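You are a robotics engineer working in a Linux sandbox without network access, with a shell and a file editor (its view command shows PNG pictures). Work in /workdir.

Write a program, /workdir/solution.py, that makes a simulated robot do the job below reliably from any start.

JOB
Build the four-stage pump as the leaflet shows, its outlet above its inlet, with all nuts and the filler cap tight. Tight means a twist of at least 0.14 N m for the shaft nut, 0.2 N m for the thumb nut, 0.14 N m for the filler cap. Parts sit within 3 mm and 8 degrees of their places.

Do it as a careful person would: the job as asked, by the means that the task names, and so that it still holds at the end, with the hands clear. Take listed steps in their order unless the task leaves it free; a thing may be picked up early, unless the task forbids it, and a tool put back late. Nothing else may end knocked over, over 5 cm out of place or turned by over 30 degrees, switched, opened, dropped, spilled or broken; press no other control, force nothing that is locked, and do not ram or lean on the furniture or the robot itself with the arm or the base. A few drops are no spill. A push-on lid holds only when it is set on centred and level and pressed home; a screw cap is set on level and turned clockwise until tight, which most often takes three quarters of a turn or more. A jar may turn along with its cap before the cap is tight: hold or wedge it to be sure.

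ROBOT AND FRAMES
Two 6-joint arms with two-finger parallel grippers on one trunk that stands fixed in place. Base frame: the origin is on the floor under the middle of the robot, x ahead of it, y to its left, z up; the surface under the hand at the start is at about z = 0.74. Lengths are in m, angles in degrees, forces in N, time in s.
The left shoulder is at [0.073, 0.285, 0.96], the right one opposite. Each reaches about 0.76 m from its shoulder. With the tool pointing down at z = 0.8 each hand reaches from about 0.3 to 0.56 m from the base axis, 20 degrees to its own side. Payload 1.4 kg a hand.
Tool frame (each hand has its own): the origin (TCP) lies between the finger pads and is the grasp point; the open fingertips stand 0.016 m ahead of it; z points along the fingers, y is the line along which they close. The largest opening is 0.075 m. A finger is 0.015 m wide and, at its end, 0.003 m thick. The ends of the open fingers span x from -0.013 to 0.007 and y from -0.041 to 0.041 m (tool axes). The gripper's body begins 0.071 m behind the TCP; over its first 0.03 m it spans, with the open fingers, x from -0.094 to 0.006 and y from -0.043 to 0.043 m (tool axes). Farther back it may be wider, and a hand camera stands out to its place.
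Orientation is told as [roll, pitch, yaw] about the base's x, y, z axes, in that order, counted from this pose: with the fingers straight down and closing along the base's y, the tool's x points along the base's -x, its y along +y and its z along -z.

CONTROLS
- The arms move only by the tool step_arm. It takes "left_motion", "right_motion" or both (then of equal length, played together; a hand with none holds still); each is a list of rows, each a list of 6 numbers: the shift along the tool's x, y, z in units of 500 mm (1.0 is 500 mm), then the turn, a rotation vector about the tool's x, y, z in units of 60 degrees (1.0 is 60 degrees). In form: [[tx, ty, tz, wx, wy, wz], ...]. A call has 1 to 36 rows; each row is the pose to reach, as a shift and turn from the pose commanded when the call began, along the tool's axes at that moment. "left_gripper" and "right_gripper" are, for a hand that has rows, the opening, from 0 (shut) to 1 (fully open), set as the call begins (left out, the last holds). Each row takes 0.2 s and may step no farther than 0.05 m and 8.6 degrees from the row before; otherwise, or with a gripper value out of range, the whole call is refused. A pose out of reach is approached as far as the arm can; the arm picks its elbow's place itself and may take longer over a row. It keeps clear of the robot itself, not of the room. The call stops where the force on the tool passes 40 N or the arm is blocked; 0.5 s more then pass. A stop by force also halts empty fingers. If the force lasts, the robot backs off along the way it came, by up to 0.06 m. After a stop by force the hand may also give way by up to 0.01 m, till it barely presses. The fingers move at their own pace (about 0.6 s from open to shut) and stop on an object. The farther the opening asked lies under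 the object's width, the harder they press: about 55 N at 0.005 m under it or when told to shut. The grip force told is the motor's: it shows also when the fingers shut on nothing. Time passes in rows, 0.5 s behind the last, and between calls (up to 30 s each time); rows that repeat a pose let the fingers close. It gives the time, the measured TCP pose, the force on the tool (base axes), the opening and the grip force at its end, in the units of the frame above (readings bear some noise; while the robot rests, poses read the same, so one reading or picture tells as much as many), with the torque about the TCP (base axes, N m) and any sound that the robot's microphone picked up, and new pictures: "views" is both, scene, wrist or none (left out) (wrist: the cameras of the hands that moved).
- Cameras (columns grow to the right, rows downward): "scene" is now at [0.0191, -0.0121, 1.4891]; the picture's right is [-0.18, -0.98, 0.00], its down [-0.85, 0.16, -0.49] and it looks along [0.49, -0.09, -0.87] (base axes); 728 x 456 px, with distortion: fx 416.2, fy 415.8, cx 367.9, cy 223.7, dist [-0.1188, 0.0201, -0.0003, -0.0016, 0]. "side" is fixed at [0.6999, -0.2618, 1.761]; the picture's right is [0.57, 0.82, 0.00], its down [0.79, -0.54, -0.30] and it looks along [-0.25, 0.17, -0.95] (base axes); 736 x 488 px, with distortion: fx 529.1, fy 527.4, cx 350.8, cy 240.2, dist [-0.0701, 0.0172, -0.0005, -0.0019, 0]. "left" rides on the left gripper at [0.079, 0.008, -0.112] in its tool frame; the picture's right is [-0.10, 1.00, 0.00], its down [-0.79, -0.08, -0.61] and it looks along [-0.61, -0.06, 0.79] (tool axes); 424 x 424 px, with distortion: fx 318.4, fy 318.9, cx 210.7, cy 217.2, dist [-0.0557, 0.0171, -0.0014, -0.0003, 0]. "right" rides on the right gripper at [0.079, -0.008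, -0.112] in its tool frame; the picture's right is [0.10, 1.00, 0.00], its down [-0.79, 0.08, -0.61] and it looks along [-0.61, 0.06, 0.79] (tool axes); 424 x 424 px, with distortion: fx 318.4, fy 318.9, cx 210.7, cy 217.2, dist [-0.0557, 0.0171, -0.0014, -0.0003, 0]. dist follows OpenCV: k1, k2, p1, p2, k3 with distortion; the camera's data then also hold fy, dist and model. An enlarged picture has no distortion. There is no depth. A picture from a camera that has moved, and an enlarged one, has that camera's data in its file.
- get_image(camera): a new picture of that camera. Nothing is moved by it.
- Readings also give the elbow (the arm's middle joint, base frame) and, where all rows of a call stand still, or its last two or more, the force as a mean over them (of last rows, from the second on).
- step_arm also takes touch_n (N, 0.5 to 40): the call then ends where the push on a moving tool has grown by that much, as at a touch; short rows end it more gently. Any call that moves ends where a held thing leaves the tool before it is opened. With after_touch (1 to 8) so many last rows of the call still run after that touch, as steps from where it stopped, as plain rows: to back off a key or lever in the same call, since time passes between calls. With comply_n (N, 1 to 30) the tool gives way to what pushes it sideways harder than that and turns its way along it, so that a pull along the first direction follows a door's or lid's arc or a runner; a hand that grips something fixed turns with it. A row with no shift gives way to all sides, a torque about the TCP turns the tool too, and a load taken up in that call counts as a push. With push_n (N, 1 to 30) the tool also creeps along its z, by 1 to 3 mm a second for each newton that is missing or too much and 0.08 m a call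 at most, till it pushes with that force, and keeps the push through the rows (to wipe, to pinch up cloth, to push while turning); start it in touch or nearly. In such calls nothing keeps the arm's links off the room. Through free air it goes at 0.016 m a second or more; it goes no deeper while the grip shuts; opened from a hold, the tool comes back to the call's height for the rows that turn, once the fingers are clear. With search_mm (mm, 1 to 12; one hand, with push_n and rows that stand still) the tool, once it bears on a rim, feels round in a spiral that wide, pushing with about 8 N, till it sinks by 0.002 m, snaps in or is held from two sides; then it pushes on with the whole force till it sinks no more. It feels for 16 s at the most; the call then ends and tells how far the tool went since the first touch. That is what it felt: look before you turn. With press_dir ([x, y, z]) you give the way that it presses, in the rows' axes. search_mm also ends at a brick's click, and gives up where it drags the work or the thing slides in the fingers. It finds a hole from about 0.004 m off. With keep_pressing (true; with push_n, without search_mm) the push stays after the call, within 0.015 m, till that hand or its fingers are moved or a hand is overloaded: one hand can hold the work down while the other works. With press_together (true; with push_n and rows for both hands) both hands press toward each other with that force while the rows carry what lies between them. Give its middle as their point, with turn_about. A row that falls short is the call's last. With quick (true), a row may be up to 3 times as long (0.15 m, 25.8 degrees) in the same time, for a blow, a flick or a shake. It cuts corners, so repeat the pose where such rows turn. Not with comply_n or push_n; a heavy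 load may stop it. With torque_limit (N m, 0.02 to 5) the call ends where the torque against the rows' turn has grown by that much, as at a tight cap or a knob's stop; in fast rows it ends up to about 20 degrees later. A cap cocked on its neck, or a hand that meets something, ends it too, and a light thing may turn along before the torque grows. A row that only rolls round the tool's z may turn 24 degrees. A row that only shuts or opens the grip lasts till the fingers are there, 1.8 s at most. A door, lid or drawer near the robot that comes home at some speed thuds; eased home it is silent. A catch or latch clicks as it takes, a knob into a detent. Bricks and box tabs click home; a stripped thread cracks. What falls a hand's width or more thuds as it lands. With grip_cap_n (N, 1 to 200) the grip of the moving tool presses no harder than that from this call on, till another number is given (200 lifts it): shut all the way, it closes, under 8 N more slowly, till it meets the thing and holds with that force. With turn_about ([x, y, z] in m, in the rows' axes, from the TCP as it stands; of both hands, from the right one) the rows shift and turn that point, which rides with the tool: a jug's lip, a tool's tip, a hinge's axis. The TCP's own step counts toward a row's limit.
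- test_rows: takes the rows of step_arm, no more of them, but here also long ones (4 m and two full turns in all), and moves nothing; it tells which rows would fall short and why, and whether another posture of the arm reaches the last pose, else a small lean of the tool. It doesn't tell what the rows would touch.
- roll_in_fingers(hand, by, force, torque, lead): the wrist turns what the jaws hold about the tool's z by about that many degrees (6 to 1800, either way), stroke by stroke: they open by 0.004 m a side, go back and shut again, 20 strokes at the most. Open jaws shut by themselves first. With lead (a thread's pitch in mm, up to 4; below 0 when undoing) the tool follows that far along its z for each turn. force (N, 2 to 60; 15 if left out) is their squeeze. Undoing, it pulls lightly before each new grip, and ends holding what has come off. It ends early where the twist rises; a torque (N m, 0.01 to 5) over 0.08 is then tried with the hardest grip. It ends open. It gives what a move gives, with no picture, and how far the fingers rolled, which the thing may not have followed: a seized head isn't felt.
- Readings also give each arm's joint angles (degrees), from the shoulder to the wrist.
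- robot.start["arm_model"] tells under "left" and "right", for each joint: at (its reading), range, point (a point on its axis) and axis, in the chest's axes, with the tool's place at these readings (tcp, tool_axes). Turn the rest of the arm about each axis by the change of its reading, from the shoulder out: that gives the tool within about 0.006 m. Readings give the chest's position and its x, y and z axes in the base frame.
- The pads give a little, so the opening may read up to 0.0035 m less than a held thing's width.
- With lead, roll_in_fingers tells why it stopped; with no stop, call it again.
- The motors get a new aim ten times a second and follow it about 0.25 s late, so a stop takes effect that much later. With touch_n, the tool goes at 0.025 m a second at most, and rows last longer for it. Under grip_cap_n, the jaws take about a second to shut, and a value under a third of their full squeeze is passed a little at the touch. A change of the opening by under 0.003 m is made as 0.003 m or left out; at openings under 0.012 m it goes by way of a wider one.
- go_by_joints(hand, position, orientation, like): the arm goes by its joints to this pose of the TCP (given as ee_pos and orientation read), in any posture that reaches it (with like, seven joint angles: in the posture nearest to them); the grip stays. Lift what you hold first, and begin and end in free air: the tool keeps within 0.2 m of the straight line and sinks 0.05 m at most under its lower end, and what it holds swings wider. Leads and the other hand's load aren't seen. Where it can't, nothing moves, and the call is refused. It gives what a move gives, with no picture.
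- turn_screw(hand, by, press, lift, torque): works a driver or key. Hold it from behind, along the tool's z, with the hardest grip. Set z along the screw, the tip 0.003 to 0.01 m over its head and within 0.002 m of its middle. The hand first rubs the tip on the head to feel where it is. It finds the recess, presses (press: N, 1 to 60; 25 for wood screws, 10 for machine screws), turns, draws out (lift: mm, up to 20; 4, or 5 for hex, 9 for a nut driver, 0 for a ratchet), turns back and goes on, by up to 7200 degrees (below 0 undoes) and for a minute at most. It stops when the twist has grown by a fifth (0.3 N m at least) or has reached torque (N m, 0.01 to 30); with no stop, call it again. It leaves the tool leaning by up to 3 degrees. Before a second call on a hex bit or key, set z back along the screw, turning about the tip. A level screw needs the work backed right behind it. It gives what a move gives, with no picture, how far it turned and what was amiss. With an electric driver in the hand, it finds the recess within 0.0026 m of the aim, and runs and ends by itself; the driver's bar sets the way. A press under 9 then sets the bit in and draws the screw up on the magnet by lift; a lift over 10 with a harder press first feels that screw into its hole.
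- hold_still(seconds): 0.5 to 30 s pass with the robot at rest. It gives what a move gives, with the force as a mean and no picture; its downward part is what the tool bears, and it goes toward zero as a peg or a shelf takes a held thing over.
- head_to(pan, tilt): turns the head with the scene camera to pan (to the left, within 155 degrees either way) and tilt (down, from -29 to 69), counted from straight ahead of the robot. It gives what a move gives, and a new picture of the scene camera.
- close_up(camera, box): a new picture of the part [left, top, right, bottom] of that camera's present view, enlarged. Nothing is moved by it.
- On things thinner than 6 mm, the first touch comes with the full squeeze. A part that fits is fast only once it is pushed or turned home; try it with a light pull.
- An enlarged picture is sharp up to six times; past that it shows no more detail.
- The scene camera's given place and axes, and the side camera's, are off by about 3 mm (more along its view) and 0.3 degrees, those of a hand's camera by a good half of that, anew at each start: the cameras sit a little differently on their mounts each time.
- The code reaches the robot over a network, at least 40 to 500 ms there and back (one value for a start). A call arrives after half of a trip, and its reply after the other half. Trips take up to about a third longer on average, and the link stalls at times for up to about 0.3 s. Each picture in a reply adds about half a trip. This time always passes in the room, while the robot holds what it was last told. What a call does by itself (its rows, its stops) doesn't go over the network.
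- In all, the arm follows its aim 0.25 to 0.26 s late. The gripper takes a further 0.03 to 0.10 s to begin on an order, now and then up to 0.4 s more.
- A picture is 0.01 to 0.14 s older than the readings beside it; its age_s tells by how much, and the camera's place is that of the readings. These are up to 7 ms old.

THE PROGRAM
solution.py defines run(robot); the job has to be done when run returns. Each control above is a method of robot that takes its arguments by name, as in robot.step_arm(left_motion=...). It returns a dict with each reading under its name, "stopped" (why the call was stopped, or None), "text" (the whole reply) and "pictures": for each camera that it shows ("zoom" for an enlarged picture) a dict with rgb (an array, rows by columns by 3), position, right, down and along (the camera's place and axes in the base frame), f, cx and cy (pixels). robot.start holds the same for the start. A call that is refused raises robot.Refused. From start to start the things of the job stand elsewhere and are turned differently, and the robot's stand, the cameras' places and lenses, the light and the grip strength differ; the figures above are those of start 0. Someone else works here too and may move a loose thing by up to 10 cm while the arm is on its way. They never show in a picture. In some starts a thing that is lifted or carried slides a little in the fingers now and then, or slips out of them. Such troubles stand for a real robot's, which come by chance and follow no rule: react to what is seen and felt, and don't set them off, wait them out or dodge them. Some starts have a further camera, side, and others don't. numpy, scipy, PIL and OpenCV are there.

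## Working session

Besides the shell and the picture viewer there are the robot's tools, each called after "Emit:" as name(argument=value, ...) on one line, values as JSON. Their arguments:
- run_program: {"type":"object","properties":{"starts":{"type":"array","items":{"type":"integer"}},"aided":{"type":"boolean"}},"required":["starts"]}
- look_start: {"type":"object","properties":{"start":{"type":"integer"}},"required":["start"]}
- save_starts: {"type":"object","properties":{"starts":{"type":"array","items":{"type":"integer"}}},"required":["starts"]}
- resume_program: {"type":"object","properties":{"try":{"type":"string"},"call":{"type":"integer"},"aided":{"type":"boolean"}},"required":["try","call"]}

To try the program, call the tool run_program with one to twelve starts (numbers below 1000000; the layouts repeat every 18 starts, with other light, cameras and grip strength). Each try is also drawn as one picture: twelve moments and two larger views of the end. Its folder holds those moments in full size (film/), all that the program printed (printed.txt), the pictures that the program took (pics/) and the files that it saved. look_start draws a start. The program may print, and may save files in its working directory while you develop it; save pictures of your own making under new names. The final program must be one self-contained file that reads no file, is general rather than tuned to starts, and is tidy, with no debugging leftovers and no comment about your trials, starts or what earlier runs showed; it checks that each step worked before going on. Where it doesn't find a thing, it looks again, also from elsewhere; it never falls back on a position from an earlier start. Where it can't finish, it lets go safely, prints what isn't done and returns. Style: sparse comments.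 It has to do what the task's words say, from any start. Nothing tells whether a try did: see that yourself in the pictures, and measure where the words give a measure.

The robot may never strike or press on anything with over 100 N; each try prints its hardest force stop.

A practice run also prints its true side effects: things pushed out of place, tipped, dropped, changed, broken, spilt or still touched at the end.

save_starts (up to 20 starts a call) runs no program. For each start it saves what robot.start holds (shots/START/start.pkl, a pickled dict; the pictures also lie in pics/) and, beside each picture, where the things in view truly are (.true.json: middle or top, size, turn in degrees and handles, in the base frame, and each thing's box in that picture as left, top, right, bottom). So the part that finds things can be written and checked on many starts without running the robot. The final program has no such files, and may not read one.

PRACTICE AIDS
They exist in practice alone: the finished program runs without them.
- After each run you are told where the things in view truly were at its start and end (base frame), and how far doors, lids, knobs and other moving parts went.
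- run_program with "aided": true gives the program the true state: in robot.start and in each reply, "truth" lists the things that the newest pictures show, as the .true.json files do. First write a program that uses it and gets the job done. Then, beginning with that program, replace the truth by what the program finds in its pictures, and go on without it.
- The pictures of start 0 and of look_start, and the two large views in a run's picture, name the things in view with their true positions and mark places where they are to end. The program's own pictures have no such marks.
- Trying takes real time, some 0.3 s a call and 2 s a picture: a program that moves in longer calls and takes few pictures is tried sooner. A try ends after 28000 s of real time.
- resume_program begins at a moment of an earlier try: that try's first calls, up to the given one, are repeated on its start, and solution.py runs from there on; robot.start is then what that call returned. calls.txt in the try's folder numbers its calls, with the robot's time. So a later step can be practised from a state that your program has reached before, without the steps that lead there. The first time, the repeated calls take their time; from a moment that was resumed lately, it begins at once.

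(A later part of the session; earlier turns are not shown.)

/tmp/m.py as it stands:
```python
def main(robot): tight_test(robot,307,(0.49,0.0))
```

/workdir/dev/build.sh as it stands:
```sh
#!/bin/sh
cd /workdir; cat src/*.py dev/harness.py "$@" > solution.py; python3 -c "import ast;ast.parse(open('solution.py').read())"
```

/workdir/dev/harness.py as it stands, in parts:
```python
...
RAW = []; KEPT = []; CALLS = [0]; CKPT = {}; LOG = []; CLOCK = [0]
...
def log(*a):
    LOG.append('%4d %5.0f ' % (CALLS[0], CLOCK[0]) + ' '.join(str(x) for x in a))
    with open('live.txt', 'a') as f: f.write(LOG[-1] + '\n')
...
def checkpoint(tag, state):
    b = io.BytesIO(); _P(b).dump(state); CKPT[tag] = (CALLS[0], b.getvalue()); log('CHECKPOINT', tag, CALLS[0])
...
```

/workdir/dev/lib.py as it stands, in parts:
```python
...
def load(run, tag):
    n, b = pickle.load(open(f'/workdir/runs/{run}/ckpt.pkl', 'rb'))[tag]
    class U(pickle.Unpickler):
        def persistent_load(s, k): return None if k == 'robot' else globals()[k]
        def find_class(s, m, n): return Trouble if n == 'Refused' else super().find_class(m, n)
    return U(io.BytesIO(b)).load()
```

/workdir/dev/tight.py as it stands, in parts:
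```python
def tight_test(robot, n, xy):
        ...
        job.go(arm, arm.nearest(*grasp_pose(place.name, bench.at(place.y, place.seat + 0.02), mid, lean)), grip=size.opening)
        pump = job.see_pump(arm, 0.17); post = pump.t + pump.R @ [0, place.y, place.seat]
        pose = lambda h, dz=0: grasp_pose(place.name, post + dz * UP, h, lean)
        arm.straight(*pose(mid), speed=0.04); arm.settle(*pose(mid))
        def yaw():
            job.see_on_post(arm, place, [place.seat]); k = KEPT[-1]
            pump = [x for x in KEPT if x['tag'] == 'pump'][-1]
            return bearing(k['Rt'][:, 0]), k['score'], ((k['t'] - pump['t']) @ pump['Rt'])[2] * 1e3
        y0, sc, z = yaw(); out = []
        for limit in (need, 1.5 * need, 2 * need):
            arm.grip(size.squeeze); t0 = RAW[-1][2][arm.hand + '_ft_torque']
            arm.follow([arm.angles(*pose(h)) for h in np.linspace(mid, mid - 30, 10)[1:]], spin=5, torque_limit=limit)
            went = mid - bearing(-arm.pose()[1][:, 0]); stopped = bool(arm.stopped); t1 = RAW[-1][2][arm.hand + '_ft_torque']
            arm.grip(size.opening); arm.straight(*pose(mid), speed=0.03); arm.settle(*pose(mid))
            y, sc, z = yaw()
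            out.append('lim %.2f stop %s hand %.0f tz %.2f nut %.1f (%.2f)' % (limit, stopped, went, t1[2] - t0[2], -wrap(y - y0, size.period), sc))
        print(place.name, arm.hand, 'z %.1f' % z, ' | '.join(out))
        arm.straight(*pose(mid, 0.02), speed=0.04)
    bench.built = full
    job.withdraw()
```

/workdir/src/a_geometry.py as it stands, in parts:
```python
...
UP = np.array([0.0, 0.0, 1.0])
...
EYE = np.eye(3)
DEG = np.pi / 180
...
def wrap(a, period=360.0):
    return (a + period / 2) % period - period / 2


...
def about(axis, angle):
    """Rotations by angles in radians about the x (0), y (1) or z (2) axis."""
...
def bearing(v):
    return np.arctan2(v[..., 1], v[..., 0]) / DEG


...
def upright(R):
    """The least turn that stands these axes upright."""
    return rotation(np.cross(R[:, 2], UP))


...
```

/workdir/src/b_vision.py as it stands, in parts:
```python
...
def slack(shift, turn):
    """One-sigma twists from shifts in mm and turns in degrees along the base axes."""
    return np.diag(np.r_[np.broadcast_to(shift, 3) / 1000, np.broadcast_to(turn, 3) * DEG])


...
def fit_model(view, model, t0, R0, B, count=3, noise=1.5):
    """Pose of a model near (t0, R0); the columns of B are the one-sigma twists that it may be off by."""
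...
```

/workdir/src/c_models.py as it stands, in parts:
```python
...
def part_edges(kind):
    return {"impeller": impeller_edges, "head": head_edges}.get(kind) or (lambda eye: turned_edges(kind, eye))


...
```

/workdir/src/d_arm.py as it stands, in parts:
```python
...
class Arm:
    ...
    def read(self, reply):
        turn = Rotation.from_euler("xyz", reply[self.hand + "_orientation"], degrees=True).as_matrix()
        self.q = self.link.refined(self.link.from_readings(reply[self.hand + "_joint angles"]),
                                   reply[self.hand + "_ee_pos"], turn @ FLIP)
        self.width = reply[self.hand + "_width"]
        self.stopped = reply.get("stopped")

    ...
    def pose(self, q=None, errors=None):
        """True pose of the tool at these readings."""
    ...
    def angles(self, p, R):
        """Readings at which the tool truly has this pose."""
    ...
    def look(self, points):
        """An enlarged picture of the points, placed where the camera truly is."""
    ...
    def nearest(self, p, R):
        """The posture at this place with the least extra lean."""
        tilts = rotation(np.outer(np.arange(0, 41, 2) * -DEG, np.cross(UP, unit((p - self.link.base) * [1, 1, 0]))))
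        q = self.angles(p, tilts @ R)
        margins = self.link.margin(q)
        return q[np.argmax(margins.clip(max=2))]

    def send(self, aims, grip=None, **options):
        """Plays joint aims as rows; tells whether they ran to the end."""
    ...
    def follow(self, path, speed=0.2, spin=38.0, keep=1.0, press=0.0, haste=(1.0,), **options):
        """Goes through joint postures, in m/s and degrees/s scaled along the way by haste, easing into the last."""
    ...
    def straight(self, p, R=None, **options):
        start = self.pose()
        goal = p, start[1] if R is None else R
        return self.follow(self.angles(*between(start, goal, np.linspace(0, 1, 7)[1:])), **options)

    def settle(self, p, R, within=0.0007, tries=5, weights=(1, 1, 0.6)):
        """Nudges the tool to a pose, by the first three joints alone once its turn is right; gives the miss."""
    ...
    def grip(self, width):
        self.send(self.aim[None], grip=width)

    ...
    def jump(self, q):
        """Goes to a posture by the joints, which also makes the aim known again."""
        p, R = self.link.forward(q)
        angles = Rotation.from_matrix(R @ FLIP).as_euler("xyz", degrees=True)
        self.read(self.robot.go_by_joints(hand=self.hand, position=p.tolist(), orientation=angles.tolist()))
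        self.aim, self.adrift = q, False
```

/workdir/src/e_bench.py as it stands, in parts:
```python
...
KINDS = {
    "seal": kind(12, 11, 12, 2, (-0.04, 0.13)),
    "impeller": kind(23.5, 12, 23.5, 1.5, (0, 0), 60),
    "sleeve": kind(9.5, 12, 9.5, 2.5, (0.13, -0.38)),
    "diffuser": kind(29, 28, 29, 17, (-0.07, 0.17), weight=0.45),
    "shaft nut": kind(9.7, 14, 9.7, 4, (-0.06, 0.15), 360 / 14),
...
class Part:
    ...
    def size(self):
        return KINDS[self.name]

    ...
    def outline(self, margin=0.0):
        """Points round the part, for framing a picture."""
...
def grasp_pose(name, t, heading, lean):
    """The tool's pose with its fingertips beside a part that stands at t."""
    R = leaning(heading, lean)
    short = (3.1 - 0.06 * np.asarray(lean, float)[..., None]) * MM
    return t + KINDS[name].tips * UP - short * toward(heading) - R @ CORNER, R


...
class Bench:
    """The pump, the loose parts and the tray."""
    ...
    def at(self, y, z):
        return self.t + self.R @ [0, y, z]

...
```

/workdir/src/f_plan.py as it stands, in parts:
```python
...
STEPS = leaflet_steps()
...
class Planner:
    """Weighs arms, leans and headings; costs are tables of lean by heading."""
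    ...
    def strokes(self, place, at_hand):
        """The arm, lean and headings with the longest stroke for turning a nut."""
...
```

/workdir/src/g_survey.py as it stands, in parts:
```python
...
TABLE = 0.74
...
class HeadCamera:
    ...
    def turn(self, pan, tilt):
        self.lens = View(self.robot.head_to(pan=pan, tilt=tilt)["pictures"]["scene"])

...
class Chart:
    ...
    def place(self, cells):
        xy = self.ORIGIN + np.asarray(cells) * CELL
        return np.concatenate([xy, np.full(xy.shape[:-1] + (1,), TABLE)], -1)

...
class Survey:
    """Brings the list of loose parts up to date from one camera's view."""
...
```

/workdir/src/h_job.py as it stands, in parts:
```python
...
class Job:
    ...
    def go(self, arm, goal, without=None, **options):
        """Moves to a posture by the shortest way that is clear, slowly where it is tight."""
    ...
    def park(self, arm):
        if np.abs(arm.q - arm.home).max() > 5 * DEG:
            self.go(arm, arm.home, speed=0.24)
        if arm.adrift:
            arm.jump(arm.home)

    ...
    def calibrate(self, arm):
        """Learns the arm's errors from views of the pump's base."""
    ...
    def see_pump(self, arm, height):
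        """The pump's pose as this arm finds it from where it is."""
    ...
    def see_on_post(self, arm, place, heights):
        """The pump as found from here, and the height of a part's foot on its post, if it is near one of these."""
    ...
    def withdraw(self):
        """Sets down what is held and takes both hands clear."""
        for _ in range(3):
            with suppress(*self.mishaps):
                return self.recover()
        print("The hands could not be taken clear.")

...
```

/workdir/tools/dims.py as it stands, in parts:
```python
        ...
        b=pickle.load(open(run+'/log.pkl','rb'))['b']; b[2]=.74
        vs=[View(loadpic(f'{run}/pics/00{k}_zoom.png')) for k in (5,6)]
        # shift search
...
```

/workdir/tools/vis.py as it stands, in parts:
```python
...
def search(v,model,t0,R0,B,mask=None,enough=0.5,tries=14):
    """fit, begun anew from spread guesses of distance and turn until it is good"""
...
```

```bash
cd /workdir; python3 - <<'E'
s=open('dev/tight.py').read()
a=s.index("        y0, sc, z = yaw(); out = []"); b=s.index("        arm.straight(*pose(mid, 0.02)")
s=s[:a]+'''        y0, sc, z = yaw(); k = KEPT[-1]; t_, R_ = k['t'], k['Rt']
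        tz = lambda: RAW[-1][2][arm.hand + '_ft_torque'][2]
        hand = lambda: mid - bearing(-arm.pose()[1][:, 0])
        base = []
        for a in range(3, 16, 3):
            arm.follow(arm.angles(*pose(mid - a)), spin=10); base.append(tz())
        arm.straight(*pose(mid + 3)); arm.straight(*pose(mid), speed=0.03); arm.settle(*pose(mid))
        arm.grip(size.squeeze); out = []; total = 0; gf = RAW[-1][2][arm.hand + '_gripper_force']
        q0, aim0 = arm.q, arm.aim
        for a in range(0, 40, 3):
            if a: arm.send((arm.angles(*pose(mid - a)) - arm.angles(*pose(mid)) + aim0)[None].repeat(2, 0))
            T = tz()
            view = arm.look(Part(place.name, t_, R_).outline(0.006))
            fit = max((fit_model(view, part_edges(place.name), t_, about(2, d * DEG) @ R_, slack(1.2, [1, 1, 2])) for d in (0, -3)), key=by_score)
            total += -wrap(bearing(fit.R[:, 0]) - bearing(R_[:, 0]), size.period); t_, R_ = fit.t, upright(fit.R) @ fit.R
            out.append('%d/%.0f:%.2f n%.1f' % (a, hand(), T - np.mean(base), total))
            if abs(T - np.mean(base)) > 0.8: break
        arm.grip(size.opening); arm.aim = arm.q
        print(place.name, arm.hand, 'z %.1f grip %.0f' % (z, gf), 'base', np.array(base), '  '.join(out))
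'''+s[b:]
open('dev/tight.py','w').write(s)
E
dev/build.sh dev/tight.py /tmp/m.py
```

```text
(no output)
```

Emit:
resume_program(try="040_start307", call=1372)

```text
start 307: the program ran to its end; ended at 2240 s after 195 calls; force stops 0; side effects: none; picture: runs/043_start307/film.png
truly, at the start (base frame, m): shaft seal middle [0.391, -0.181, 0.749], turned -85.0 degrees; impeller middle [0.568, -0.205, 0.746], turned -156.0 degrees; shaft sleeve middle [0.396, -0.233, 0.75], turned -85.0 degrees; diffuser middle [0.39, 0.383, 0.754], turned -40.0 degrees; impeller middle [0.604, -0.007, 0.746], turned 23.0 degrees; shaft sleeve middle [0.4, -0.286, 0.75], turned -85.0 degrees; diffuser middle [0.481, 0.247, 0.754], turned -103.0 degrees; impeller middle [0.358, -0.024, 0.746], turned 153.0 degrees; shaft sleeve middle [0.404, -0.339, 0.75], turned -85.0 degrees; diffuser middle [0.601, 0.207, 0.754], turned 73.0 degrees; impeller middle [0.622, -0.303, 0.746], turned 113.0 degrees; diffuser middle [0.541, 0.411, 0.754], turned -68.0 degrees; outlet head middle [0.356, 0.223, 0.76], turned -126.0 degrees; rod collar middle [0.336, -0.185, 0.748], turned -85.0 degrees; rod collar middle [0.341, -0.238, 0.748], turned -85.0 degrees; shaft nut middle [0.409, -0.392, 0.751], turned -85.0 degrees
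truly, at the end (base frame, m): diffuser middle [0.49, -0.002, 0.854], turned -57.0 degrees; diffuser middle [0.49, -0.001, 0.806], turned -90.0 degrees; diffuser middle [0.49, -0.001, 0.83], turned 78.0 degrees; diffuser middle [0.49, -0.001, 0.878], turned -146.0 degrees; outlet head middle [0.482, 0.0, 0.908], turned -93.0 degrees; rod collar middle [0.488, -0.049, 0.917], turned -179.0 degrees; thumb nut middle [0.492, 0.05, 0.926], turned 122.0 degrees; thumb nut middle [0.488, -0.05, 0.927], turned 117.0 degrees; filler cap middle [0.49, 0.0, 0.927], turned -51.0 degrees; blue kitting tray middle [0.373, -0.289, 0.746], turned -85.0 degrees
thumb nut left z 179.6 grip 52 base [ 0.09  0.04  0.   -0.02  0.02] 0/-0:0.08 n-0.0  3/0:0.40 n0.1  6/2:0.49 n0.1  9/6:0.32 n0.2  12/10:0.24 n0.1  15/14:0.13 n0.0  18/18:0.04 n1.2  21/21:0.01 n0.4  24/24:0.07 n-0.3  27/26:0.19 n-0.3  30/28:0.22 n-0.4  33/31:0.30 n-0.4  36/33:0.38 n-0.5  39/36:0.35 n-0.4
thumb nut right z 181.0 grip 53 base [0.1  0.02 0.16 0.01 0.03] 0/0:-0.05 n2.7  3/2:0.11 n2.6  6/5:0.13 n2.6  9/8:-0.01 n2.9  12/11:0.10 n3.6  15/14:0.19 n4.4  18/17:0.18 n7.7  21/19:0.06 n8.8  24/23:0.23 n12.5  27/26:0.12 n15.8  30/29:0.16 n18.5  33/31:0.17 n21.0  36/34:0.31 n23.4  39/37:0.35 n24.1
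cap left z 180.8 grip 54 base [0.02 0.1  0.03 0.09 0.08] 0/1:-0.06 n-0.2  3/2:0.19 n-0.1  6/5:0.21 n0.1  9/9:0.09 n0.0  12/11:0.13 n0.0  15/13:0.32 n0.2  18/15:0.40 n0.2  21/18:0.49 n1.6  24/20:0.56 n1.4  27/24:0.45 n1.3  30/27:0.42 n1.2  33/31:0.33 n1.0  36/35:0.24 n1.1  39/39:0.14 n1.1

calls 195 clock 2240 real 277 cpu 11
```

```bash
cd /workdir; grep '>>' runs/043_start307/log.txt | cut -c1-200 | head; for s in 218 221 230; do echo == $s; awk '/CHECKPOINT 16 /{f=1} f' runs/039_start$s/log.txt | grep 'stroke\|firm\|CHECK\|on post' | awk '{a[NR]=$0} END{for(i=1;i<=NR;i++) if (a[i]~/False|firm|CHECK|strokes/ || a[i+1]~/False|CHECK|strokes/) print a[i]}' | cut -c1-150; done
```

```text
   1     0    >> get_image None taken
   2     0    >> get_image None taken
== 218
 794  1246 CHECKPOINT 16 794
 828  1298 on post thumb nut 0.74 [  0.5   49.7  188.03] [ 0.33  0.32 -3.03]
 828  1298 strokes left 35.0 45.07342210941232 -94.92657789058768
 903  1479 on post thumb nut 0.74 [  0.34  49.82 181.38] [0.22 0.33 0.96]
 903  1479 CHECKPOINT 17 903
 945  1541 on post thumb nut 0.62 [  0.61 -50.23 187.57] [ 0.26 -0.06 -4.19]
 945  1541 strokes left 47.5 30.07342210941232 -99.92657789058768
1026  1752 on post thumb nut 0.62 [  0.25 -49.71 181.08] [-0.35  0.13  6.55]
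1028  1763 stroke z 181.1 to -54 False [-1.51  1.92 -0.15] [ 1.1 -0.3  1.5] [ 0.15 -0.12  0.03] 0.0239
1032  1770 stroke z 181.0 to 27 False [ 1.51  1.22 -0.56] [-3.9  5.2 -1. ] [0.24 0.13 0.02] 0.0243
1037  1777 on post thumb nut 0.61 [  0.31 -49.85 180.53] [ 0.3  -0.03 -5.54]
1037  1777 strokes left 35.0 45.07342210941232 -94.92657789058768
1048  1804 stroke z 181.2 to -94 True [-0.02  2.18 -1.55] [-5.9  0.3 -0.5] [ 0.13 -0.01  0.15] 0.0243
1052  1815 stroke z 181.0 to 6 False [-1.48  1.81 -0.6 ] [-2.7  2.7 -0.3] [ 0.11 -0.01 -0.1 ] 0.0243
1056  1822 stroke z 181.0 to 37 False [ 1.67  2.4  -0.02] [-2.1  1.   0.5] [ 0.08 -0.04  0.  ] 0.0239
1060  1830 firm True 27 [ 9.4 -6.8  2.7] [-0.03  0.11  0.55] 0.0243
1061  1831 strokes left 47.5 30.07342210941232 -99.92657789058768
1070  1846 on post thumb nut 0.61 [ -0.28 -49.68 181.06] [-0.06  0.14 -1.25]
1072  1850 stroke z 181.1 to 30 False [ 1.66  2.1  -0.14] [-1.5  2.7 -1.4] [ 0.08  0.02 -0.01] 0.0243
1076  1855 stroke z 181.1 to 30 False [1.32 1.17 0.56] [-4.8  9.1 -4.2] [-0.03  0.08 -0.18] 0.0243
1080  1860 firm False 0 [-5.   7.  -2.2] [ 0.12  0.09 -0.06] 0.0243
1081  1861 CHECKPOINT 18 1081
1124  1930 on post cap 0.83 [  0.58  -0.02 184.65] [0.3  0.1  4.02]
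1124  1930 strokes left 35.0 35.07342210941232 -94.92657789058768
1161  2029 stroke z 182.5 to -94 True [-0.69  2.23 -0.75] [ 3.  -1.4  2.8] [0.22 0.15 0.01] 0.0274
1165  2044 stroke z 182.0 to -51 False [-0.77  2.43  0.22] [ 2.  -0.7  1.5] [ 0.09  0.05 -0.11] 0.0274
1169  2051 stroke z 181.7 to 35 False [ 1.51  1.43 -0.02] [-4.8  4.9 -3.9] [ 0.03 -0.09 -0.18] 0.0274
1173  2056 firm False 0 [-3.6  1.5  0.6] [-0.02 -0.07 -0.08] 0.0274
== 221
 903  1374 CHECKPOINT 16 903
 945  1434 on post thumb nut 0.66 [  1.04  50.16 188.07] [ 0.4  0.2 -6.2]
 945  1434 strokes left 20.0 58.857978882426735 -81.14202111757326
1026  1625 on post thumb nut 0.68 [  0.48  50.13 181.47] [0.07 0.35 4.4 ]
1026  1625 CHECKPOINT 17 1026
1057  1671 on post thumb nut 0.69 [  0.8  -50.07 187.64] [-0.21 -0.01  3.  ]
1057  1671 strokes left 30.0 43.857978882426735 -91.14202111757326
1130  1855 stroke z 181.5 to -91 True [-0.15  2.21 -0.3 ] [-14.1   1.8  -0.7] [ 0.11 -0.23  0.08] 0.0241
1134  1870 stroke z 181.1 to -79 False [-0.42 -0.37  1.29] [ 3.1 -0.4  0.3] [-0.02 -0.11 -0.12] 0.0241
1138  1876 on post thumb nut 0.62 [ -0.18 -49.63 180.61] [0.01 0.23 3.77]
1140  1878 stroke z 180.6 to 40 False [ 2.11  1.45 -0.68] [-3.3  2.2 -1.1] [-0.05  0.04 -0.09] 0.0245
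1145  1884 on post thumb nut 0.69 [  0.41 -49.83 180.64] [-0.15  0.05  5.06]
1145  1884 strokes left 20.0 58.857978882426735 -81.14202111757326
1154  1897 on post thumb nut 0.66 [  0.24  50.56 180.99] [0.01 0.21 4.77]
1156  1910 stroke z 181.0 to -47 False [-1.93  3.49 -1.26] [1.8 0.4 1.1] [ 0.17 -0.05 -0.08] 0.0245
1160  1917 stroke z 181.0 to 56 False [ 1.91  1.97 -1.06] [-4.5  2.6 -3.1] [ 0.07  0.02 -0.13] 0.0248
1164  1926 firm True 26 [ 4.4 -2.1  2.7] [0.05 0.11 0.59] 0.0241
1165  1927 strokes left 30.0 43.857978882426735 -91.14202111757326
1174  1943 on post thumb nut 0.62 [  0.01 -49.61 180.74] [-0.2   0.28  4.12]
1176  1946 stroke z 180.7 to 40 False [-0.8  -0.99  0.39] [-4.8  4.1  0.5] [ 0.02  0.05 -0.07] 0.0245
1180  1950 stroke z 181.0 to 41 False [ 1.92  1.03 -0.38] [-2.1  2.6 -1.5] [ 0.11 -0.03 -0.08] 0.0241
1184  1955 firm False 5 [-2.   0.  -1.7] [0.23 0.13 0.07] 0.0245
1185  1956 CHECKPOINT 18 1185
1227  2024 on post cap 0.79 [ -0.1   -0.56 185.58] [ 0.32 -0.03 -4.54]
1227  2024 strokes left 27.5 53.857978882426735 -91.14202111757326
1260  2114 stroke z 182.5 to -91 True [-0.73  1.59 -1.26] [-6.4  0.4  0.2] [ 0.06 -0.41  0.04] 0.0277
1264  2130 stroke z 182.0 to -67 False [-0.77  1.   -0.36] [ 6.6 -0.7  3.3] [ 0.1   0.12 -0.24] 0.0274
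1268  2138 stroke z 181.5 to 51 False [ 1.32  0.9  -1.04] [ 2.7 -0.9  0.5] [ 0.02  0.15 -0.22] 0.0274
1272  2143 firm False 4 [-3.1  1.5  0.3] [ 0.05 -0.11 -0.15] 0.0274
== 230
 936  1432 CHECKPOINT 16 936
 986  1502 on post thumb nut 0.73 [  0.17  50.48 188.71] [0.03 0.17 1.73]
 986  1502 strokes right 57.5 90.18419467556417 -19.81580532443583
1088  1721 on post thumb nut 0.61 [  0.06  50.2  181.65] [ 0.01  0.24 -3.81]
1088  1721 CHECKPOINT 17 1088
1134  1782 on post thumb nut 0.67 [  0.34 -49.95 187.74] [-0.12  0.14  4.61]
1134  1782 strokes right 52.5 95.18419467556417 -39.81580532443583
1215  1990 on post thumb nut 0.50 [ -0.19 -49.76 180.15] [-1.18 -0.48 -0.06]
1217  1995 stroke z 180.2 to 67 False [-1.26  1.45 -0.03] [-3.1 -0.6 -1.5] [ 0.2  -0.08 -0.01] 0.024
1221  2000 stroke z 181.0 to 93 False [-1.04  2.92  0.41] [-15.6  -2.7  -0.3] [ 0.1  -0.24 -0.21] 0.024
1226  2007 on post thumb nut 0.63 [  0.19 -49.86 180.98] [-0.    0.26 13.98]
1226  2007 strokes right 57.5 90.18419467556417 -19.81580532443583
1235  2019 on post thumb nut -0.00 [  0.  50. 181.] [-0.05 -0.29  0.31]
1237  2028 stroke z 181.0 to 22 False [-0.28  1.59 -3.39] [0.6 0.1 0.1] [0.03 0.01 0.03] 0.0244
1241  2035 stroke z 181.0 to 82 False [-0.31  2.6  -0.89] [-11.4  -3.4  -3.1] [ 0.14 -0.13 -0.17] 0.024
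1245  2043 firm False 26 [-1.1 -1.2  0.4] [ 0.14 -0.02  0.04] 0.024
1246  2044 strokes right 52.5 95.18419467556417 -39.81580532443583
1255  2059 on post thumb nut 0.64 [ -0.66 -49.92 179.96] [-1.99 -0.73  6.67]
1257  2062 stroke z 180.0 to 93 False [-1.84  1.79 -1.71] [-7.7 -0.4 -0.2] [ 0.1  -0.18 -0.11] 0.0244
1261  2067 stroke z 181.0 to 93 False [-2.07  2.68 -1.45] [-7.6 -1.2 -0.4] [ 0.02 -0.09 -0.09] 0.024
1265  2072 firm False 4 [-9.9 -1.6  0.9] [ 0.06  0.01 -0.08] 0.024
1266  2073 CHECKPOINT 18 1266
1307  2131 on post cap 0.79 [ -0.6   -0.27 186.14] [ 0.08 -0.06 -5.03]
1307  2131 strokes right 55.0 95.18419467556417 -29.81580532443583
1348  2248 stroke z 181.3 to -30 True [ 1.24 -0.08 -0.6 ] [-3.2 -5.1  0.4] [-0.04 -0.02  0.06] 0.0272
1352  2260 stroke z 181.3 to 52 False [ 0.63  1.97 -0.8 ] [-4.7 -1.5 -1.1] [ 0.19 -0.13 -0.24] 0.0272
1356  2263 on post cap 0.71 [ -0.05  -0.15 181.4 ] [0.96 0.19 0.13]
1358  2267 stroke z 181.4 to 92 False [-1.41  3.66  0.8 ] [-8.1 -2.2  0.1] [ 0.14 -0.03 -0.2 ] 0.028
1362  2272 firm False 3 [-8.6 -2.4  0.2] [ 0.23 -0.11 -0.21] 0.028
```

```bash
cd /workdir; cat > dev/tight.py <<'E'
def attach(robot, n, xy):
    start = pickle.load(open('/workdir/shots/%d/start.pkl' % n, 'rb'))
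    start['pictures'] = {h: robot.get_image(camera=h)['pictures'][h] for h in ('left', 'right')}
    start.update({k: v for k, v in robot.hold_still(seconds=0.5).items() if k != 'pictures'})
    robot.start = start
    job = Job(robot)
    for arm in job.arms: arm.jump(arm.home)
    job.head.turn(0, 56)
    bench = job.bench = Bench(np.array([*xy, TABLE]), EYE)
    bench.built = [Part(p.name, bench.at(p.y, p.seat), bench.R) for p in STEPS]
    job.planner = Planner(bench, job.arms); job.done = len(STEPS)
    Survey(bench, job.head)
    for arm in job.arms: job.calibrate(arm)
    checkpoint('attached', job)
    return job
def breakaway(job, k, span=33):
    bench, place = job.bench, STEPS[k]
    full = bench.built
    bench.built = [b for b, p in zip(full, STEPS) if p is not place]
    size = KINDS[place.name]
    arm, lean, first, last = job.planner.strokes(place, None)
    for other in job.arms:
        if other is not arm: job.park(other)
    mid = (first + last) / 2 + 15
    job.go(arm, arm.nearest(*grasp_pose(place.name, bench.at(place.y, place.seat + 0.02), mid, lean)), grip=size.opening)
    pump = job.see_pump(arm, min(place.seat, 0.17)); post = pump.t + pump.R @ [0, place.y, place.seat]
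    pose = lambda h, dz=0: grasp_pose(place.name, post + dz * UP, h, lean)
    arm.straight(*pose(mid), speed=0.04); arm.settle(*pose(mid))
    pump, z = job.see_on_post(arm, place, [place.seat]); kk = KEPT[-1]; t_, R_ = kk['t'], kk['Rt']
    tz = lambda: RAW[-1][2][arm.hand + '_ft_torque'][2]
    hand = lambda: mid - bearing(-arm.pose()[1][:, 0])
    base = []
    for a in range(3, 19, 3):
        arm.follow(arm.angles(*pose(mid - a)), spin=10); base.append(tz())
    arm.straight(*pose(mid + 3)); arm.straight(*pose(mid), speed=0.03); arm.settle(*pose(mid))
    arm.grip(size.squeeze); out = []; total = 0; aim0 = arm.aim
    for a in range(0, span + 1, 3):
        if a: arm.send((arm.angles(*pose(mid - a)) - arm.angles(*pose(mid)) + aim0)[None].repeat(2, 0))
        T = tz()
        view = arm.look(Part(place.name, t_, R_).outline(0.006))
        fit = max((fit_model(view, part_edges(place.name), t_, about(2, d * DEG) @ R_, slack(1.2, [1, 1, 2])) for d in (0, -3)), key=by_score)
        total += -wrap(bearing(fit.R[:, 0]) - bearing(R_[:, 0]), size.period); t_, R_ = fit.t, upright(fit.R) @ fit.R
        out.append('%.0f:%d/%.0f' % (hand(), round(100 * (T - np.mean(base))), total))
        if abs(T - np.mean(base)) > 0.8: break
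    arm.grip(size.opening); arm.aim = arm.q
    print(k, arm.hand, 'z %.1f' % ((z or 0) * 1e3), 'base %.2f' % np.mean(base), ' '.join(out))
    arm.straight(*pose(mid, 0.02), speed=0.04)
    bench.built = full
E
cat > /tmp/m.py <<'E'
def main(robot):
    job = attach(robot,307,(0.49,0.0))
    for k in (17,16,17,18,17,16): breakaway(job,k)
    job.withdraw()
E
dev/build.sh dev/tight.py /tmp/m.py
```

```text
(no output)
```

Emit:
resume_program(try="040_start307", call=1372)

```text
start 307: the program ran to its end; ended at 2383 s after 327 calls; force stops 0; side effects: none; picture: runs/044_start307/film.png
truly, at the start (base frame, m): shaft seal middle [0.391, -0.181, 0.749], turned -85.0 degrees; impeller middle [0.568, -0.205, 0.746], turned -156.0 degrees; shaft sleeve middle [0.396, -0.233, 0.75], turned -85.0 degrees; diffuser middle [0.39, 0.383, 0.754], turned -40.0 degrees; impeller middle [0.604, -0.007, 0.746], turned 23.0 degrees; shaft sleeve middle [0.4, -0.286, 0.75], turned -85.0 degrees; diffuser middle [0.481, 0.247, 0.754], turned -103.0 degrees; impeller middle [0.358, -0.024, 0.746], turned 153.0 degrees; shaft sleeve middle [0.404, -0.339, 0.75], turned -85.0 degrees; diffuser middle [0.601, 0.207, 0.754], turned 73.0 degrees; impeller middle [0.622, -0.303, 0.746], turned 113.0 degrees; diffuser middle [0.541, 0.411, 0.754], turned -68.0 degrees; outlet head middle [0.356, 0.223, 0.76], turned -126.0 degrees; rod collar middle [0.336, -0.185, 0.748], turned -85.0 degrees; rod collar middle [0.341, -0.238, 0.748], turned -85.0 degrees; shaft nut middle [0.409, -0.392, 0.751], turned -85.0 degrees
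truly, at the end (base frame, m): diffuser middle [0.49, -0.002, 0.854], turned -56.0 degrees; diffuser middle [0.49, -0.001, 0.806], turned -89.0 degrees; diffuser middle [0.49, -0.001, 0.83], turned 78.0 degrees; diffuser middle [0.49, -0.001, 0.878], turned -145.0 degrees; outlet head middle [0.482, 0.0, 0.908], turned -92.0 degrees; rod collar middle [0.492, 0.051, 0.915], turned -34.0 degrees; thumb nut middle [0.491, 0.05, 0.926], turned 123.0 degrees; thumb nut middle [0.489, -0.05, 0.927], turned 113.0 degrees; filler cap middle [0.491, 0.0, 0.927], turned -50.0 degrees; blue kitting tray middle [0.373, -0.289, 0.746], turned -85.0 degrees
17 right z 181.1 base 0.06 -0:6/5 2:7/8 5:4/9 8:-5/9 11:-2/9 14:7/9 17:5/12 20:20/14 23:10/16 26:19/17 29:31/20 31:21/22
16 left z 179.7 base 0.04 -0:23/-0 0:47/0 2:51/1 6:47/1 9:36/1 13:33/1 16:20/1 20:-7/1 23:19/1 26:16/1 28:19/1 30:32/1
17 right z 181.0 base 0.04 0:15/-0 2:12/2 5:36/5 7:35/7 10:35/8 13:35/8 16:31/9 19:31/10 23:10/10 26:20/10 30:12/10 32:12/11
18 left z 180.6 base 0.04 0:-10/-0 1:32/1 5:24/0 8:14/0 12:0/0 13:30/0 16:28/0 18:51/0 22:24/1 24:42/1 27:43/1 31:32/0
17 right z 181.1 base 0.04 -0:-3/2 2:9/2 5:11/3 7:24/5 10:25/6 12:45/6 15:41/9 18:46/12 22:32/14 25:27/15 28:35/18 30:31/18
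16 left z 179.8 base 0.03 -0:2/-0 0:35/0 3:41/0 6:36/0 10:29/0 14:34/0 17:25/0 21:-4/0 24:8/0 26:15/0 28:26/0 30:41/0

calls 327 clock 2383 real 493 cpu 16
```

```bash
cd /workdir; python3 - <<'E'
L=[l.split() for l in open('runs/040_start307/calls.txt') if l[0].isdigit()]
t=[float(l[1]) for l in L]
s=''
for i in range(930,1290):
    n=L[i][3]
    if n=='close_up': s+=' *'
    else: s+=' %.1f'%(t[i]-t[i-1])
    if i%30==29: print(L[i][0],s); s=''
import pickle,glob,numpy as np
for f in sorted(glob.glob('runs/03[69]*/raw.pkl')):
    R=pickle.load(open(f,'rb'))
    print(f[5:17],[ '%.0f'%np.percentile([r[2][h+'_gripper_force'] for r in R if h+'_gripper_force' in r[2]],97) for h in('left','right')],end='; ')
E
```

```text
960  * * * * * * * 3.6 * 1.3 1.8 * 1.7 1.3 1.4 0.9 1.6 3.2 * * 1.7 1.9 1.8 1.3 * * 1.5 1.2 1.3 1.2
990  1.1 1.4 0.9 2.6 * * 3.4 * * * * * * * * * * 3.4 * 1.0 1.8 * 1.7 1.5 1.4 1.5 1.6 0.9 1.6 4.0
1020  * * 1.6 1.7 1.6 1.3 1.6 1.3 * * 1.5 1.6 2.5 1.0 3.2 * * 3.9 * 3.0 * 2.9 * 2.1 * * 1.0 5.1 2.2 4.0
1050  1.4 4.2 0.9 4.0 1.7 4.1 1.0 3.9 1.5 4.1 1.2 4.1 1.4 4.6 2.2 3.9 * * 1.5 4.2 0.9 4.0 1.0 4.1 1.0 3.9 1.5 4.1 1.0 4.0
1080  1.4 4.2 0.9 4.0 * * 1.6 4.4 0.7 4.2 1.4 4.2 0.9 4.0 1.5 4.1 1.0 3.9 1.5 4.1 1.0 4.0 * * 1.2 4.1 1.8 4.0 1.5 4.1
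1110  1.2 3.9 1.0 4.1 1.0 3.9 1.0 4.2 0.9 4.0 0.9 4.6 0.9 4.0 * * 1.1 6.2 0.9 2.8 * * 3.8 * * * * * * *
1140  * * 3.3 * 1.1 2.0 * 1.7 1.6 1.4 1.6 3.8 * * 2.0 1.5 * * 1.9 1.4 2.7 1.0 3.8 * * 3.7 * 3.0 * 3.4
1170  * 1.8 * * 1.0 4.1 1.0 4.0 1.4 4.2 0.9 4.0 0.9 4.2 0.9 4.0 1.0 4.2 1.0 3.9 1.0 4.1 0.9 3.9 * * 1.1 4.1 1.0 3.9
1200  1.5 4.2 0.7 4.0 1.4 4.2 0.9 4.0 1.5 5.3 1.0 3.9 1.0 5.0 0.7 4.0 * * 1.6 5.4 1.0 3.9 1.5 9.0 0.9 4.0 1.5 8.9 1.0 3.9
1230  1.5 9.8 0.7 4.0 0.9 10.2 0.9 3.8 * * 1.1 4.1 1.0 2.1 1.0 2.4 0.9 3.0 0.8 * * 3.7 * 3.0 * 2.9 * 1.7 * *
1260  1.5 2.6 0.9 1.8 0.9 2.6 0.9 1.8 1.0 3.7 0.8 5.8 * 2.9 * 2.9 * 1.7 * * 1.5 1.2 0.9 1.2 1.0 8.9 1.0 4.0 0.9 1.1
1290  1.0 1.1 1.5 1.1 1.1 1.1 1.5 4.2 1.1 4.2 0.8 * * * * * * * * * 3.1 * 1.1 1.8 * 1.6 1.6 1.3 1.5 1.5
036_start214 ['0', '0']; 039_start218 ['52', '52']; 039_start220 ['60', '60']; 039_start221 ['55', '0']; 039_start222 ['56', '56']; 039_start224 ['54', '54']; 039_start225 ['52', '52']; 039_start226 ['53', '52']; 039_start228 ['54', '53']; 039_start230 ['54', '55']; 039_start231 ['55', '55']; 039_start232 ['58', '0']; 039_start233 ['48', '46']; 
```

```bash
cd /workdir; python3 - <<'E'
import glob,re
for f in sorted(glob.glob('runs/039*/log.txt')):
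    L=open(f).read().split('\n')
    a=[i for i,l in enumerate(L) if 'CHECKPOINT 16 ' in l][0]; b=[i for i,l in enumerate(L) if 'CHECKPOINT 18 ' in l][0]
    s=f[14:17]; z=None; n=0; ps=None; first=None
    for l in L[a:b]:
        m=re.search(r'strokes (\w+) (\S+) (\S+) (\S+)',l)
        if m: first=float(m[3]); s+=' |%s%.0f:%.0f|'%(m[1][0],float(m[2]),float(m[3])-float(m[4])); z=None
        m=re.search(r'stroke z (\S+) to (\S+) (\w+)',l)
        if m:
            z=float(m[1])-(first-float(m[2]))/360*1.25
            if m[3]=='False': s+=' X%.0f'%(first-float(m[2]))
        m=re.search(r' pump (\S+) \[',l)
        if m: ps=float(m[1])
        m=re.search(r'on post thumb nut (\S+) \[\s*(\S+)\s+(\S+)\s+([\d.]+)',l)
        if m:
            s+=' %s%.1f%s'%('' if z is None else '%.1f>'%(z-180),float(m[4])-180,'' if ps>0.35 else '?'); z=None
        m=re.search(r'firm (\w+) (\S+)',l)
        if m: s+=' F%s%s'%(m[1][0],m[2])
    print(s)
E
```

```text
218 8.0 |l35:140| 7.8 5.9>5.9 4.0>4.2 2.2>2.0 1.5>1.3 1.3>1.4 7.6 |l48:130| 7.8 6.1>6.8 5.1>4.6 2.8>2.7 0.9>1.1 X84 X3 1.0>0.5 |l35:140| 1.2 X39 X8 FT27 |l48:130| 1.1 X0 X0 FF0
220 7.8 |l22:145| 8.0 6.0>6.1 4.1>4.1 2.1>2.0 1.5>1.2 0.9 7.5 |l38:140| 8.0 6.1>6.2 4.2>4.3 2.3>2.4 X38 X14 1.0>0.2 |l22:145| 1.0 X35 X2 FF16 |l38:140| 0.8 X14 X3 FF14
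221 8.1 |l20:140| 8.2 6.2>6.3 4.3>4.3 2.4>2.2 1.7>1.7 1.2>1.3 1.2>1.5 7.6 |l30:135| 7.8 5.9>5.9 4.0>4.1 2.2>2.5 X123 0.7>0.6 X4 0.6>0.6 |l20:140| 1.0 X106 X3 FT26 |l30:135| 0.7 X4 X3 FF5
222 7.5 |l25:140| 7.8 5.8>6.5 4.5>4.3 2.3>2.1 1.6>1.5 1.2>0.7 8.3 |r42:130| 8.4 6.6>6.4 4.6>4.6 2.8>3.0 1.2>1.2 X123 X7 1.0>0.2 |l25:140| 1.1 X20 X3 FF11 |l38:130| 0.9 X0 X1 FF1
224 8.4 |l58:120| 8.8 6.8>6.4 4.3>4.5 2.5>1.9 1.5>1.2 1.7 8.2 |r58:105| 8.6 6.7>7.1 5.2>5.2 3.3>2.3 0.6>1.3 X19 X26 0.9>0.6 |l50:110| 1.1 X32 X7 FT28 |l58:95| 1.1 X2 X0 FF-0
225 7.7 |l48:135| 8.1 6.2>6.3 4.4>4.5 2.6>3.2 1.7>1.1 1.2 8.0 |r52:115| 8.2 6.2>6.0 4.0>4.7 2.7>2.3 X105 X2 1.0>1.0 |l40:125| 0.8 X66 X7 FF25 |l52:115| 0.5 X9 X12 FF15
226 7.9 |l25:140| 8.2 6.3>6.2 4.2>4.0 2.0>1.7 1.2>1.2 7.6 |l32:130| 7.7 5.8>6.1 4.2>4.3 2.4>2.5 0.7>0.6 X85 X7 1.0>0.5 |l25:140| 1.1 X75 X20 FT27 |l32:130| 0.4 X2 X2 FF4
228 7.6 |l30:145| 8.2 6.2>6.2 4.2>4.1 2.1>1.9 1.4>1.3 1.2>0.8 7.7 |l35:130| 7.9 6.0>6.2 4.3>4.4 2.5>2.8 1.0>0.8 X58 X3 1.0>0.6 |l30:145| 1.2 X11 X5 FF20 |l35:130| 0.5 X3 X3 FF5
230 8.7 |r58:110| 8.5 6.6>6.6 4.7>4.7 2.8>1.9 1.5>2.4 2.0>2.0 1.6>1.8 1.4>1.0 1.7 7.7 |r52:135| 8.1 6.2>6.1 4.2>3.9 2.0>2.4 0.5>0.2 X28 X2 1.0>1.0 |r58:110| 1.0 X68 X8 FF26 |r52:135| -0.0 X2 X2 FF4
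231 7.7 |l25:140| 7.8 5.8>5.9 3.9>4.0 2.0>1.9 1.4>1.2 1.2 7.6 |l40:130| 8.4 6.6>6.8 4.9>4.8 2.9>3.1 1.3>1.1 X63 X5 1.0>0.3 |l25:140| 0.8 X86 X15 FT27 |l40:130| 1.0 X5 X5 FF7
232 7.9 |l28:145| 8.3 6.3>6.0 4.0>4.0 2.0>1.8 1.3>1.5 1.2>1.0 7.5 |l32:135| 7.7 5.8>6.0 4.1>4.2 2.3>2.1 X100 0.7>0.6 X6 0.6>0.2 |l28:145| 1.2 X94 X6 FF26 |l32:135| 0.4 X5 X4 FF5
233 8.9 |l52:120| 8.7 6.6>6.6 4.6>4.5 2.5>1.1 1.3>1.8 8.3 |l58:110| 8.8 6.9>6.6 4.7>4.6 2.7>2.7 X89 0.9>0.8 X8 0.8>0.8 |l52:120| 1.1 X82 X2 FT26 |l58:110| 1.3 X-0 X-0 FT26
```

```bash
cd /workdir; python3 - <<'E'
import glob,re,numpy as np
np.set_printoptions(precision=2,suppress=True,linewidth=200)
for f in sorted(glob.glob('runs/039*/log.txt')):
    L=open(f).read().split('\n'); G=[]; 
    for l in L:
        m=re.search(r'strokes (\w+) (\S+)',l)
        if m: G.append([m[1][0]+m[2][:2],[]])
        m=re.search(r'stroke z (\S+) to (\S+) True \[.*\] \[(.*)\] \[(.*)\]',l)
        if m: G[-1][1].append(float(m[4].split()[2]))
    print(f[14:17],'  '.join('%s %.2f±%.2f max %.2f'%(n,np.mean(v[:-1]),np.std(v[:-1]),max(v[:-1])) for n,v in G if len(v)>4))
E
grep -h 'firm' runs/039*/log.txt | awk '{print}' | sed 's/.*firm//' | awk 'NR%4==1' | cut -c1-80; grep -n 'def tighten' -A72 src/h_job.py | head -5
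```

```text
218 l27 0.03±0.03 max 0.08  l35 0.06±0.03 max 0.12  l47 0.02±0.04 max 0.11  l35 0.07±0.04 max 0.13
220 l20 0.05±0.05 max 0.16  l22 0.06±0.03 max 0.11  l37 0.06±0.05 max 0.14  l25 0.09±0.04 max 0.15
221 l20 0.04±0.03 max 0.12  l20 0.04±0.02 max 0.06  l30 0.05±0.03 max 0.10  l27 0.05±0.03 max 0.08
222 l22 0.06±0.03 max 0.12  l25 0.07±0.03 max 0.14  r42 0.06±0.03 max 0.10  l25 0.09±0.04 max 0.18
224 l42 0.07±0.04 max 0.16  l57 0.04±0.03 max 0.09  r57 0.10±0.03 max 0.16  r55 0.08±0.03 max 0.12
225 l27 0.06±0.04 max 0.17  l47 0.05±0.04 max 0.12  r52 0.08±0.06 max 0.14  r57 0.08±0.04 max 0.15
226 l20 0.06±0.04 max 0.11  l25 0.07±0.03 max 0.14  l32 0.06±0.04 max 0.17  l27 0.08±0.03 max 0.11
228 l22 0.05±0.03 max 0.10  l30 0.05±0.02 max 0.07  l35 0.05±0.02 max 0.10  l32 0.05±0.01 max 0.07
230 r27 0.07±0.03 max 0.14  r57 0.08±0.03 max 0.17  r52 0.05±0.03 max 0.12  r55 0.08±0.04 max 0.15
231 l25 0.07±0.04 max 0.14  l25 0.06±0.04 max 0.14  l40 0.06±0.03 max 0.12  l35 0.09±0.05 max 0.16
232 l20 0.03±0.03 max 0.10  l27 0.03±0.03 max 0.08  l32 0.03±0.04 max 0.09  l30 0.05±0.03 max 0.12
233 l42 0.08±0.04 max 0.19  l52 0.04±0.04 max 0.16  l57 0.05±0.05 max 0.12  l57 0.10±0.03 max 0.14
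 False 3 [-2.5  3.4 -1.7] [ 0.21  0.07 -0.03] 0.0179
 False 16 [-2.1  0.7 -1.7] [0.07 0.   0.01] 0.0179
 False 24 [-2.6  0.7 -0.5] [ 0.04  0.07 -0.01] 0.0176
 False 6 [-7.7  6.4 -2.8] [0.11 0.07 0.  ] 0.0179
 False 23 [-2.6  1.9 -0.3] [ 0.1  -0.02  0.06] 0.0178
 False 13 [-3.6  1.9 -1.6] [ 0.16 -0.04  0.01] 0.0178
 False 4 [-5.7  3.1 -3.5] [0.08 0.07 0.  ] 0.0179
 False 22 [-2.2  0.1  0.2] [ 0.16  0.06 -0.02] 0.0176
 False 20 [-0.5 -0.7  0.5] [ 0.08 -0.04  0.  ] 0.0176
 False 24 [-2.8  3.2 -0.9] [0.09 0.01 0.02] 0.0178
 False 6 [-4.5  2.5 -2. ] [0.11 0.15 0.  ] 0.0177
 True 28 [ 1.6 -1.4  0.8] [-0.02 -0.07  0.24] 0.0177
442:    def tighten(self, at_hand, place, z, until=None, firm=False):
443-        """Turns a nut down stroke by stroke, until two strokes in a row stop at its torque; firm adds a harder one."""
444-        size, bench = KINDS[place.name], self.bench
445-        arm, lean, first, last = self.planner.strokes(place, at_hand)
446-        log("strokes", arm.hand, lean, first, last)
```

```bash
cd /workdir; cat dev/lib.py | head -60; ls runs/040_start307/pics | grep png | sort -n | tail -90 | tr '\n' ' ' | sed 's/_zoom.png//g'
```

```text
import glob, pickle, sys, time
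for f in sorted(glob.glob('/workdir/src/*.py')): exec(compile(open(f).read(), f, 'exec'))
np.set_printoptions(precision=4, suppress=True, linewidth=200)
def as_view(d):
    v = View(dict(position=d['p'], right=d['R'][:, 0], down=d['R'][:, 1], along=d['R'][:, 2], f=d['f'][0], fy=d['f'][1], cx=d['c'][0], cy=d['c'][1], rgb=cv2.imdecode(d['png'], 1)))
    v.mask = cv2.imdecode(d['mask'], 0); v.d = d
    return v
def kept(pattern, tag=None):
    out = []
    for f in sorted(glob.glob(f'/workdir/runs/{pattern}/kept.pkl')):
        for d in pickle.load(open(f, 'rb')):
            d['run'] = f.split('/')[-2]
            if tag is None or d['tag'] == tag or (isinstance(tag, tuple) and d['tag'] in tag): out.append(d)
    return out
def drawn(v, *models, scale=1, gamma=1, label=None):
    im = cv2.resize((255 * (v.rgb / 255.) ** gamma).astype(np.uint8), None, fx=scale, fy=scale, interpolation=cv2.INTER_CUBIC if scale >= 1 else cv2.INTER_AREA)
    for k, (model, t, R) in enumerate(models):
        cam = v.seen_from(t, R); E = model(cam[0]); E = E[v.shows(E[:, :3], cam)]
        for q in v.pixel(E[:, :3], cam): cv2.circle(im, tuple(np.round(((q + .5) * scale - .5) * 16).astype(int)), 16, [(255, 255, 0), (255, 0, 255), (0, 255, 255)][k % 3], -1, cv2.LINE_AA, 4)
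    if label: cv2.putText(im, label, (3, 13), 0, .45, (0, 0, 0), 3); cv2.putText(im, label, (3, 13), 0, .45, (255, 255, 255), 1)
    return im
def show(ims, cols, out='/tmp/m.png'):
    h = max(i.shape[0] for i in ims); w = max(i.shape[1] for i in ims); rows = -(-len(ims) // cols)
    W = np.zeros((rows * h, cols * w, 3), np.uint8)
    for k, i in enumerate(ims): W[k // cols * h:k // cols * h + i.shape[0], k % cols * w:k % cols * w + i.shape[1]] = i
    cv2.imwrite(out, W[:, :, ::-1])

# ---- bundle fit of dimensions
_unhidden = unhidden
class Replay:
    mode = None; keep = None
def unhidden(E, eye, *a, **k):
    if Replay.mode == 'play': return E[Replay.keep]
    tagged = _unhidden(np.c_[E, np.arange(len(E))], eye, *a, **k)
    Replay.keep = tagged[:, -1].astype(int)
    return tagged[:, :-1]
def bundle(items, get, put, sigma, spans=(6, 5, 4, 3, 3, 3), shared=True):
    """items: dicts v, model, t, R, B (twist prior about t0,R0), group"""
    x0 = get().copy(); x = x0.copy(); n = len(x)
    for it in items: it.setdefault('t0', it['t']); it.setdefault('R0', it['R'])
    for span in spans:
        H = np.diag(1 / sigma ** 2); g = (x0 - x) / sigma ** 2; back = []; allr = []
        for it in items:
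            v = it['v']; cam = v.seen_from(it['t'], it['R']); Replay.mode = None; put(x)
            E = it['model'](cam[0]); ok = v.shows(E[:, :3], cam); E = E[ok]
            u, nr, tg = edge_pixels(v, E, cam); off, st = find_steps(v, E, u, nr, tg, span + 1)
            j = np.argmax(st / (st.max(1, keepdims=True) + 1e-6) / (1 + (off / span * 2) ** 2), 1); i = np.arange(len(j)); r = off[i, j]
            w = st[i, j] / (st[i, j] + .02) / (1 + (r / (span / 3)) ** 2) ** 2 / 1.0
            Replay.mode = 'play'; J = np.zeros((len(E), n))
            for k in range(n):
                y = x.copy(); y[k] += sigma[k] * 1e-3; put(y); E2 = it['model'](cam[0])
                if len(E2) == len(ok): J[:, k] = ((v.pixel(E2[ok, :3], cam) - u) * nr).sum(1) / (sigma[k] * 1e-3)
            Replay.mode = None
            A = np.einsum('ni,nij->nj', nr, pixel_motion(v, E[:, :3], it['t'], it['R']))
            P = np.linalg.inv(it['B'] @ it['B'].T); e = np.r_[it['t0'] - it['t'], rotvec(it['R0'] @ it['R'].T)]
            Haa = np.linalg.inv((A * w[:, None]).T @ A + P); Hax = (A * w[:, None]).T @ J; ga = A.T @ (w * r) + P @ e
            H += (J * w[:, None]).T @ J - Hax.T @ Haa @ Hax; g += J.T @ (w * r) - Hax.T @ Haa @ ga; back.append((Haa, Hax, ga)); allr.append(r); it['r'] = r
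        dx = np.linalg.solve(H, g); x = x + dx
        for it, (Haa, Hax, ga) in zip(items, back): it['t'], it['R'] = twisted(it['t'], it['R'], Haa @ (ga - Hax @ dx))
        r = np.abs(np.concatenate(allr)); print('  span', span, 'median %.2f' % np.median(r), 'within 1px %.2f' % (r < 1).mean())
1052 1053 1061 1062 1068 1069 1071 1073 1075 1077 1078 1100 1101 1118 1119 1137 1138 1159 1160 1166 1167 1169 1170 1171 1172 1173 1174 1175 1176 1177 1179 1182 1188 1189 1192 1193 1199 1200 1202 1204 1206 1208 1209 1231 1232 1253 1254 1276 1277 1287 1288 1290 1293 1295 1297 1298 1311 1313 1315 1317 1318 1340 1341 1342 1343 1344 1345 1346 1347 1348 1350 1353 1361 1362 1367 1368 1372 1373 1378 1379 1381 1383 1385 1387 1388 1410 1411 1437 1438 1442 
```

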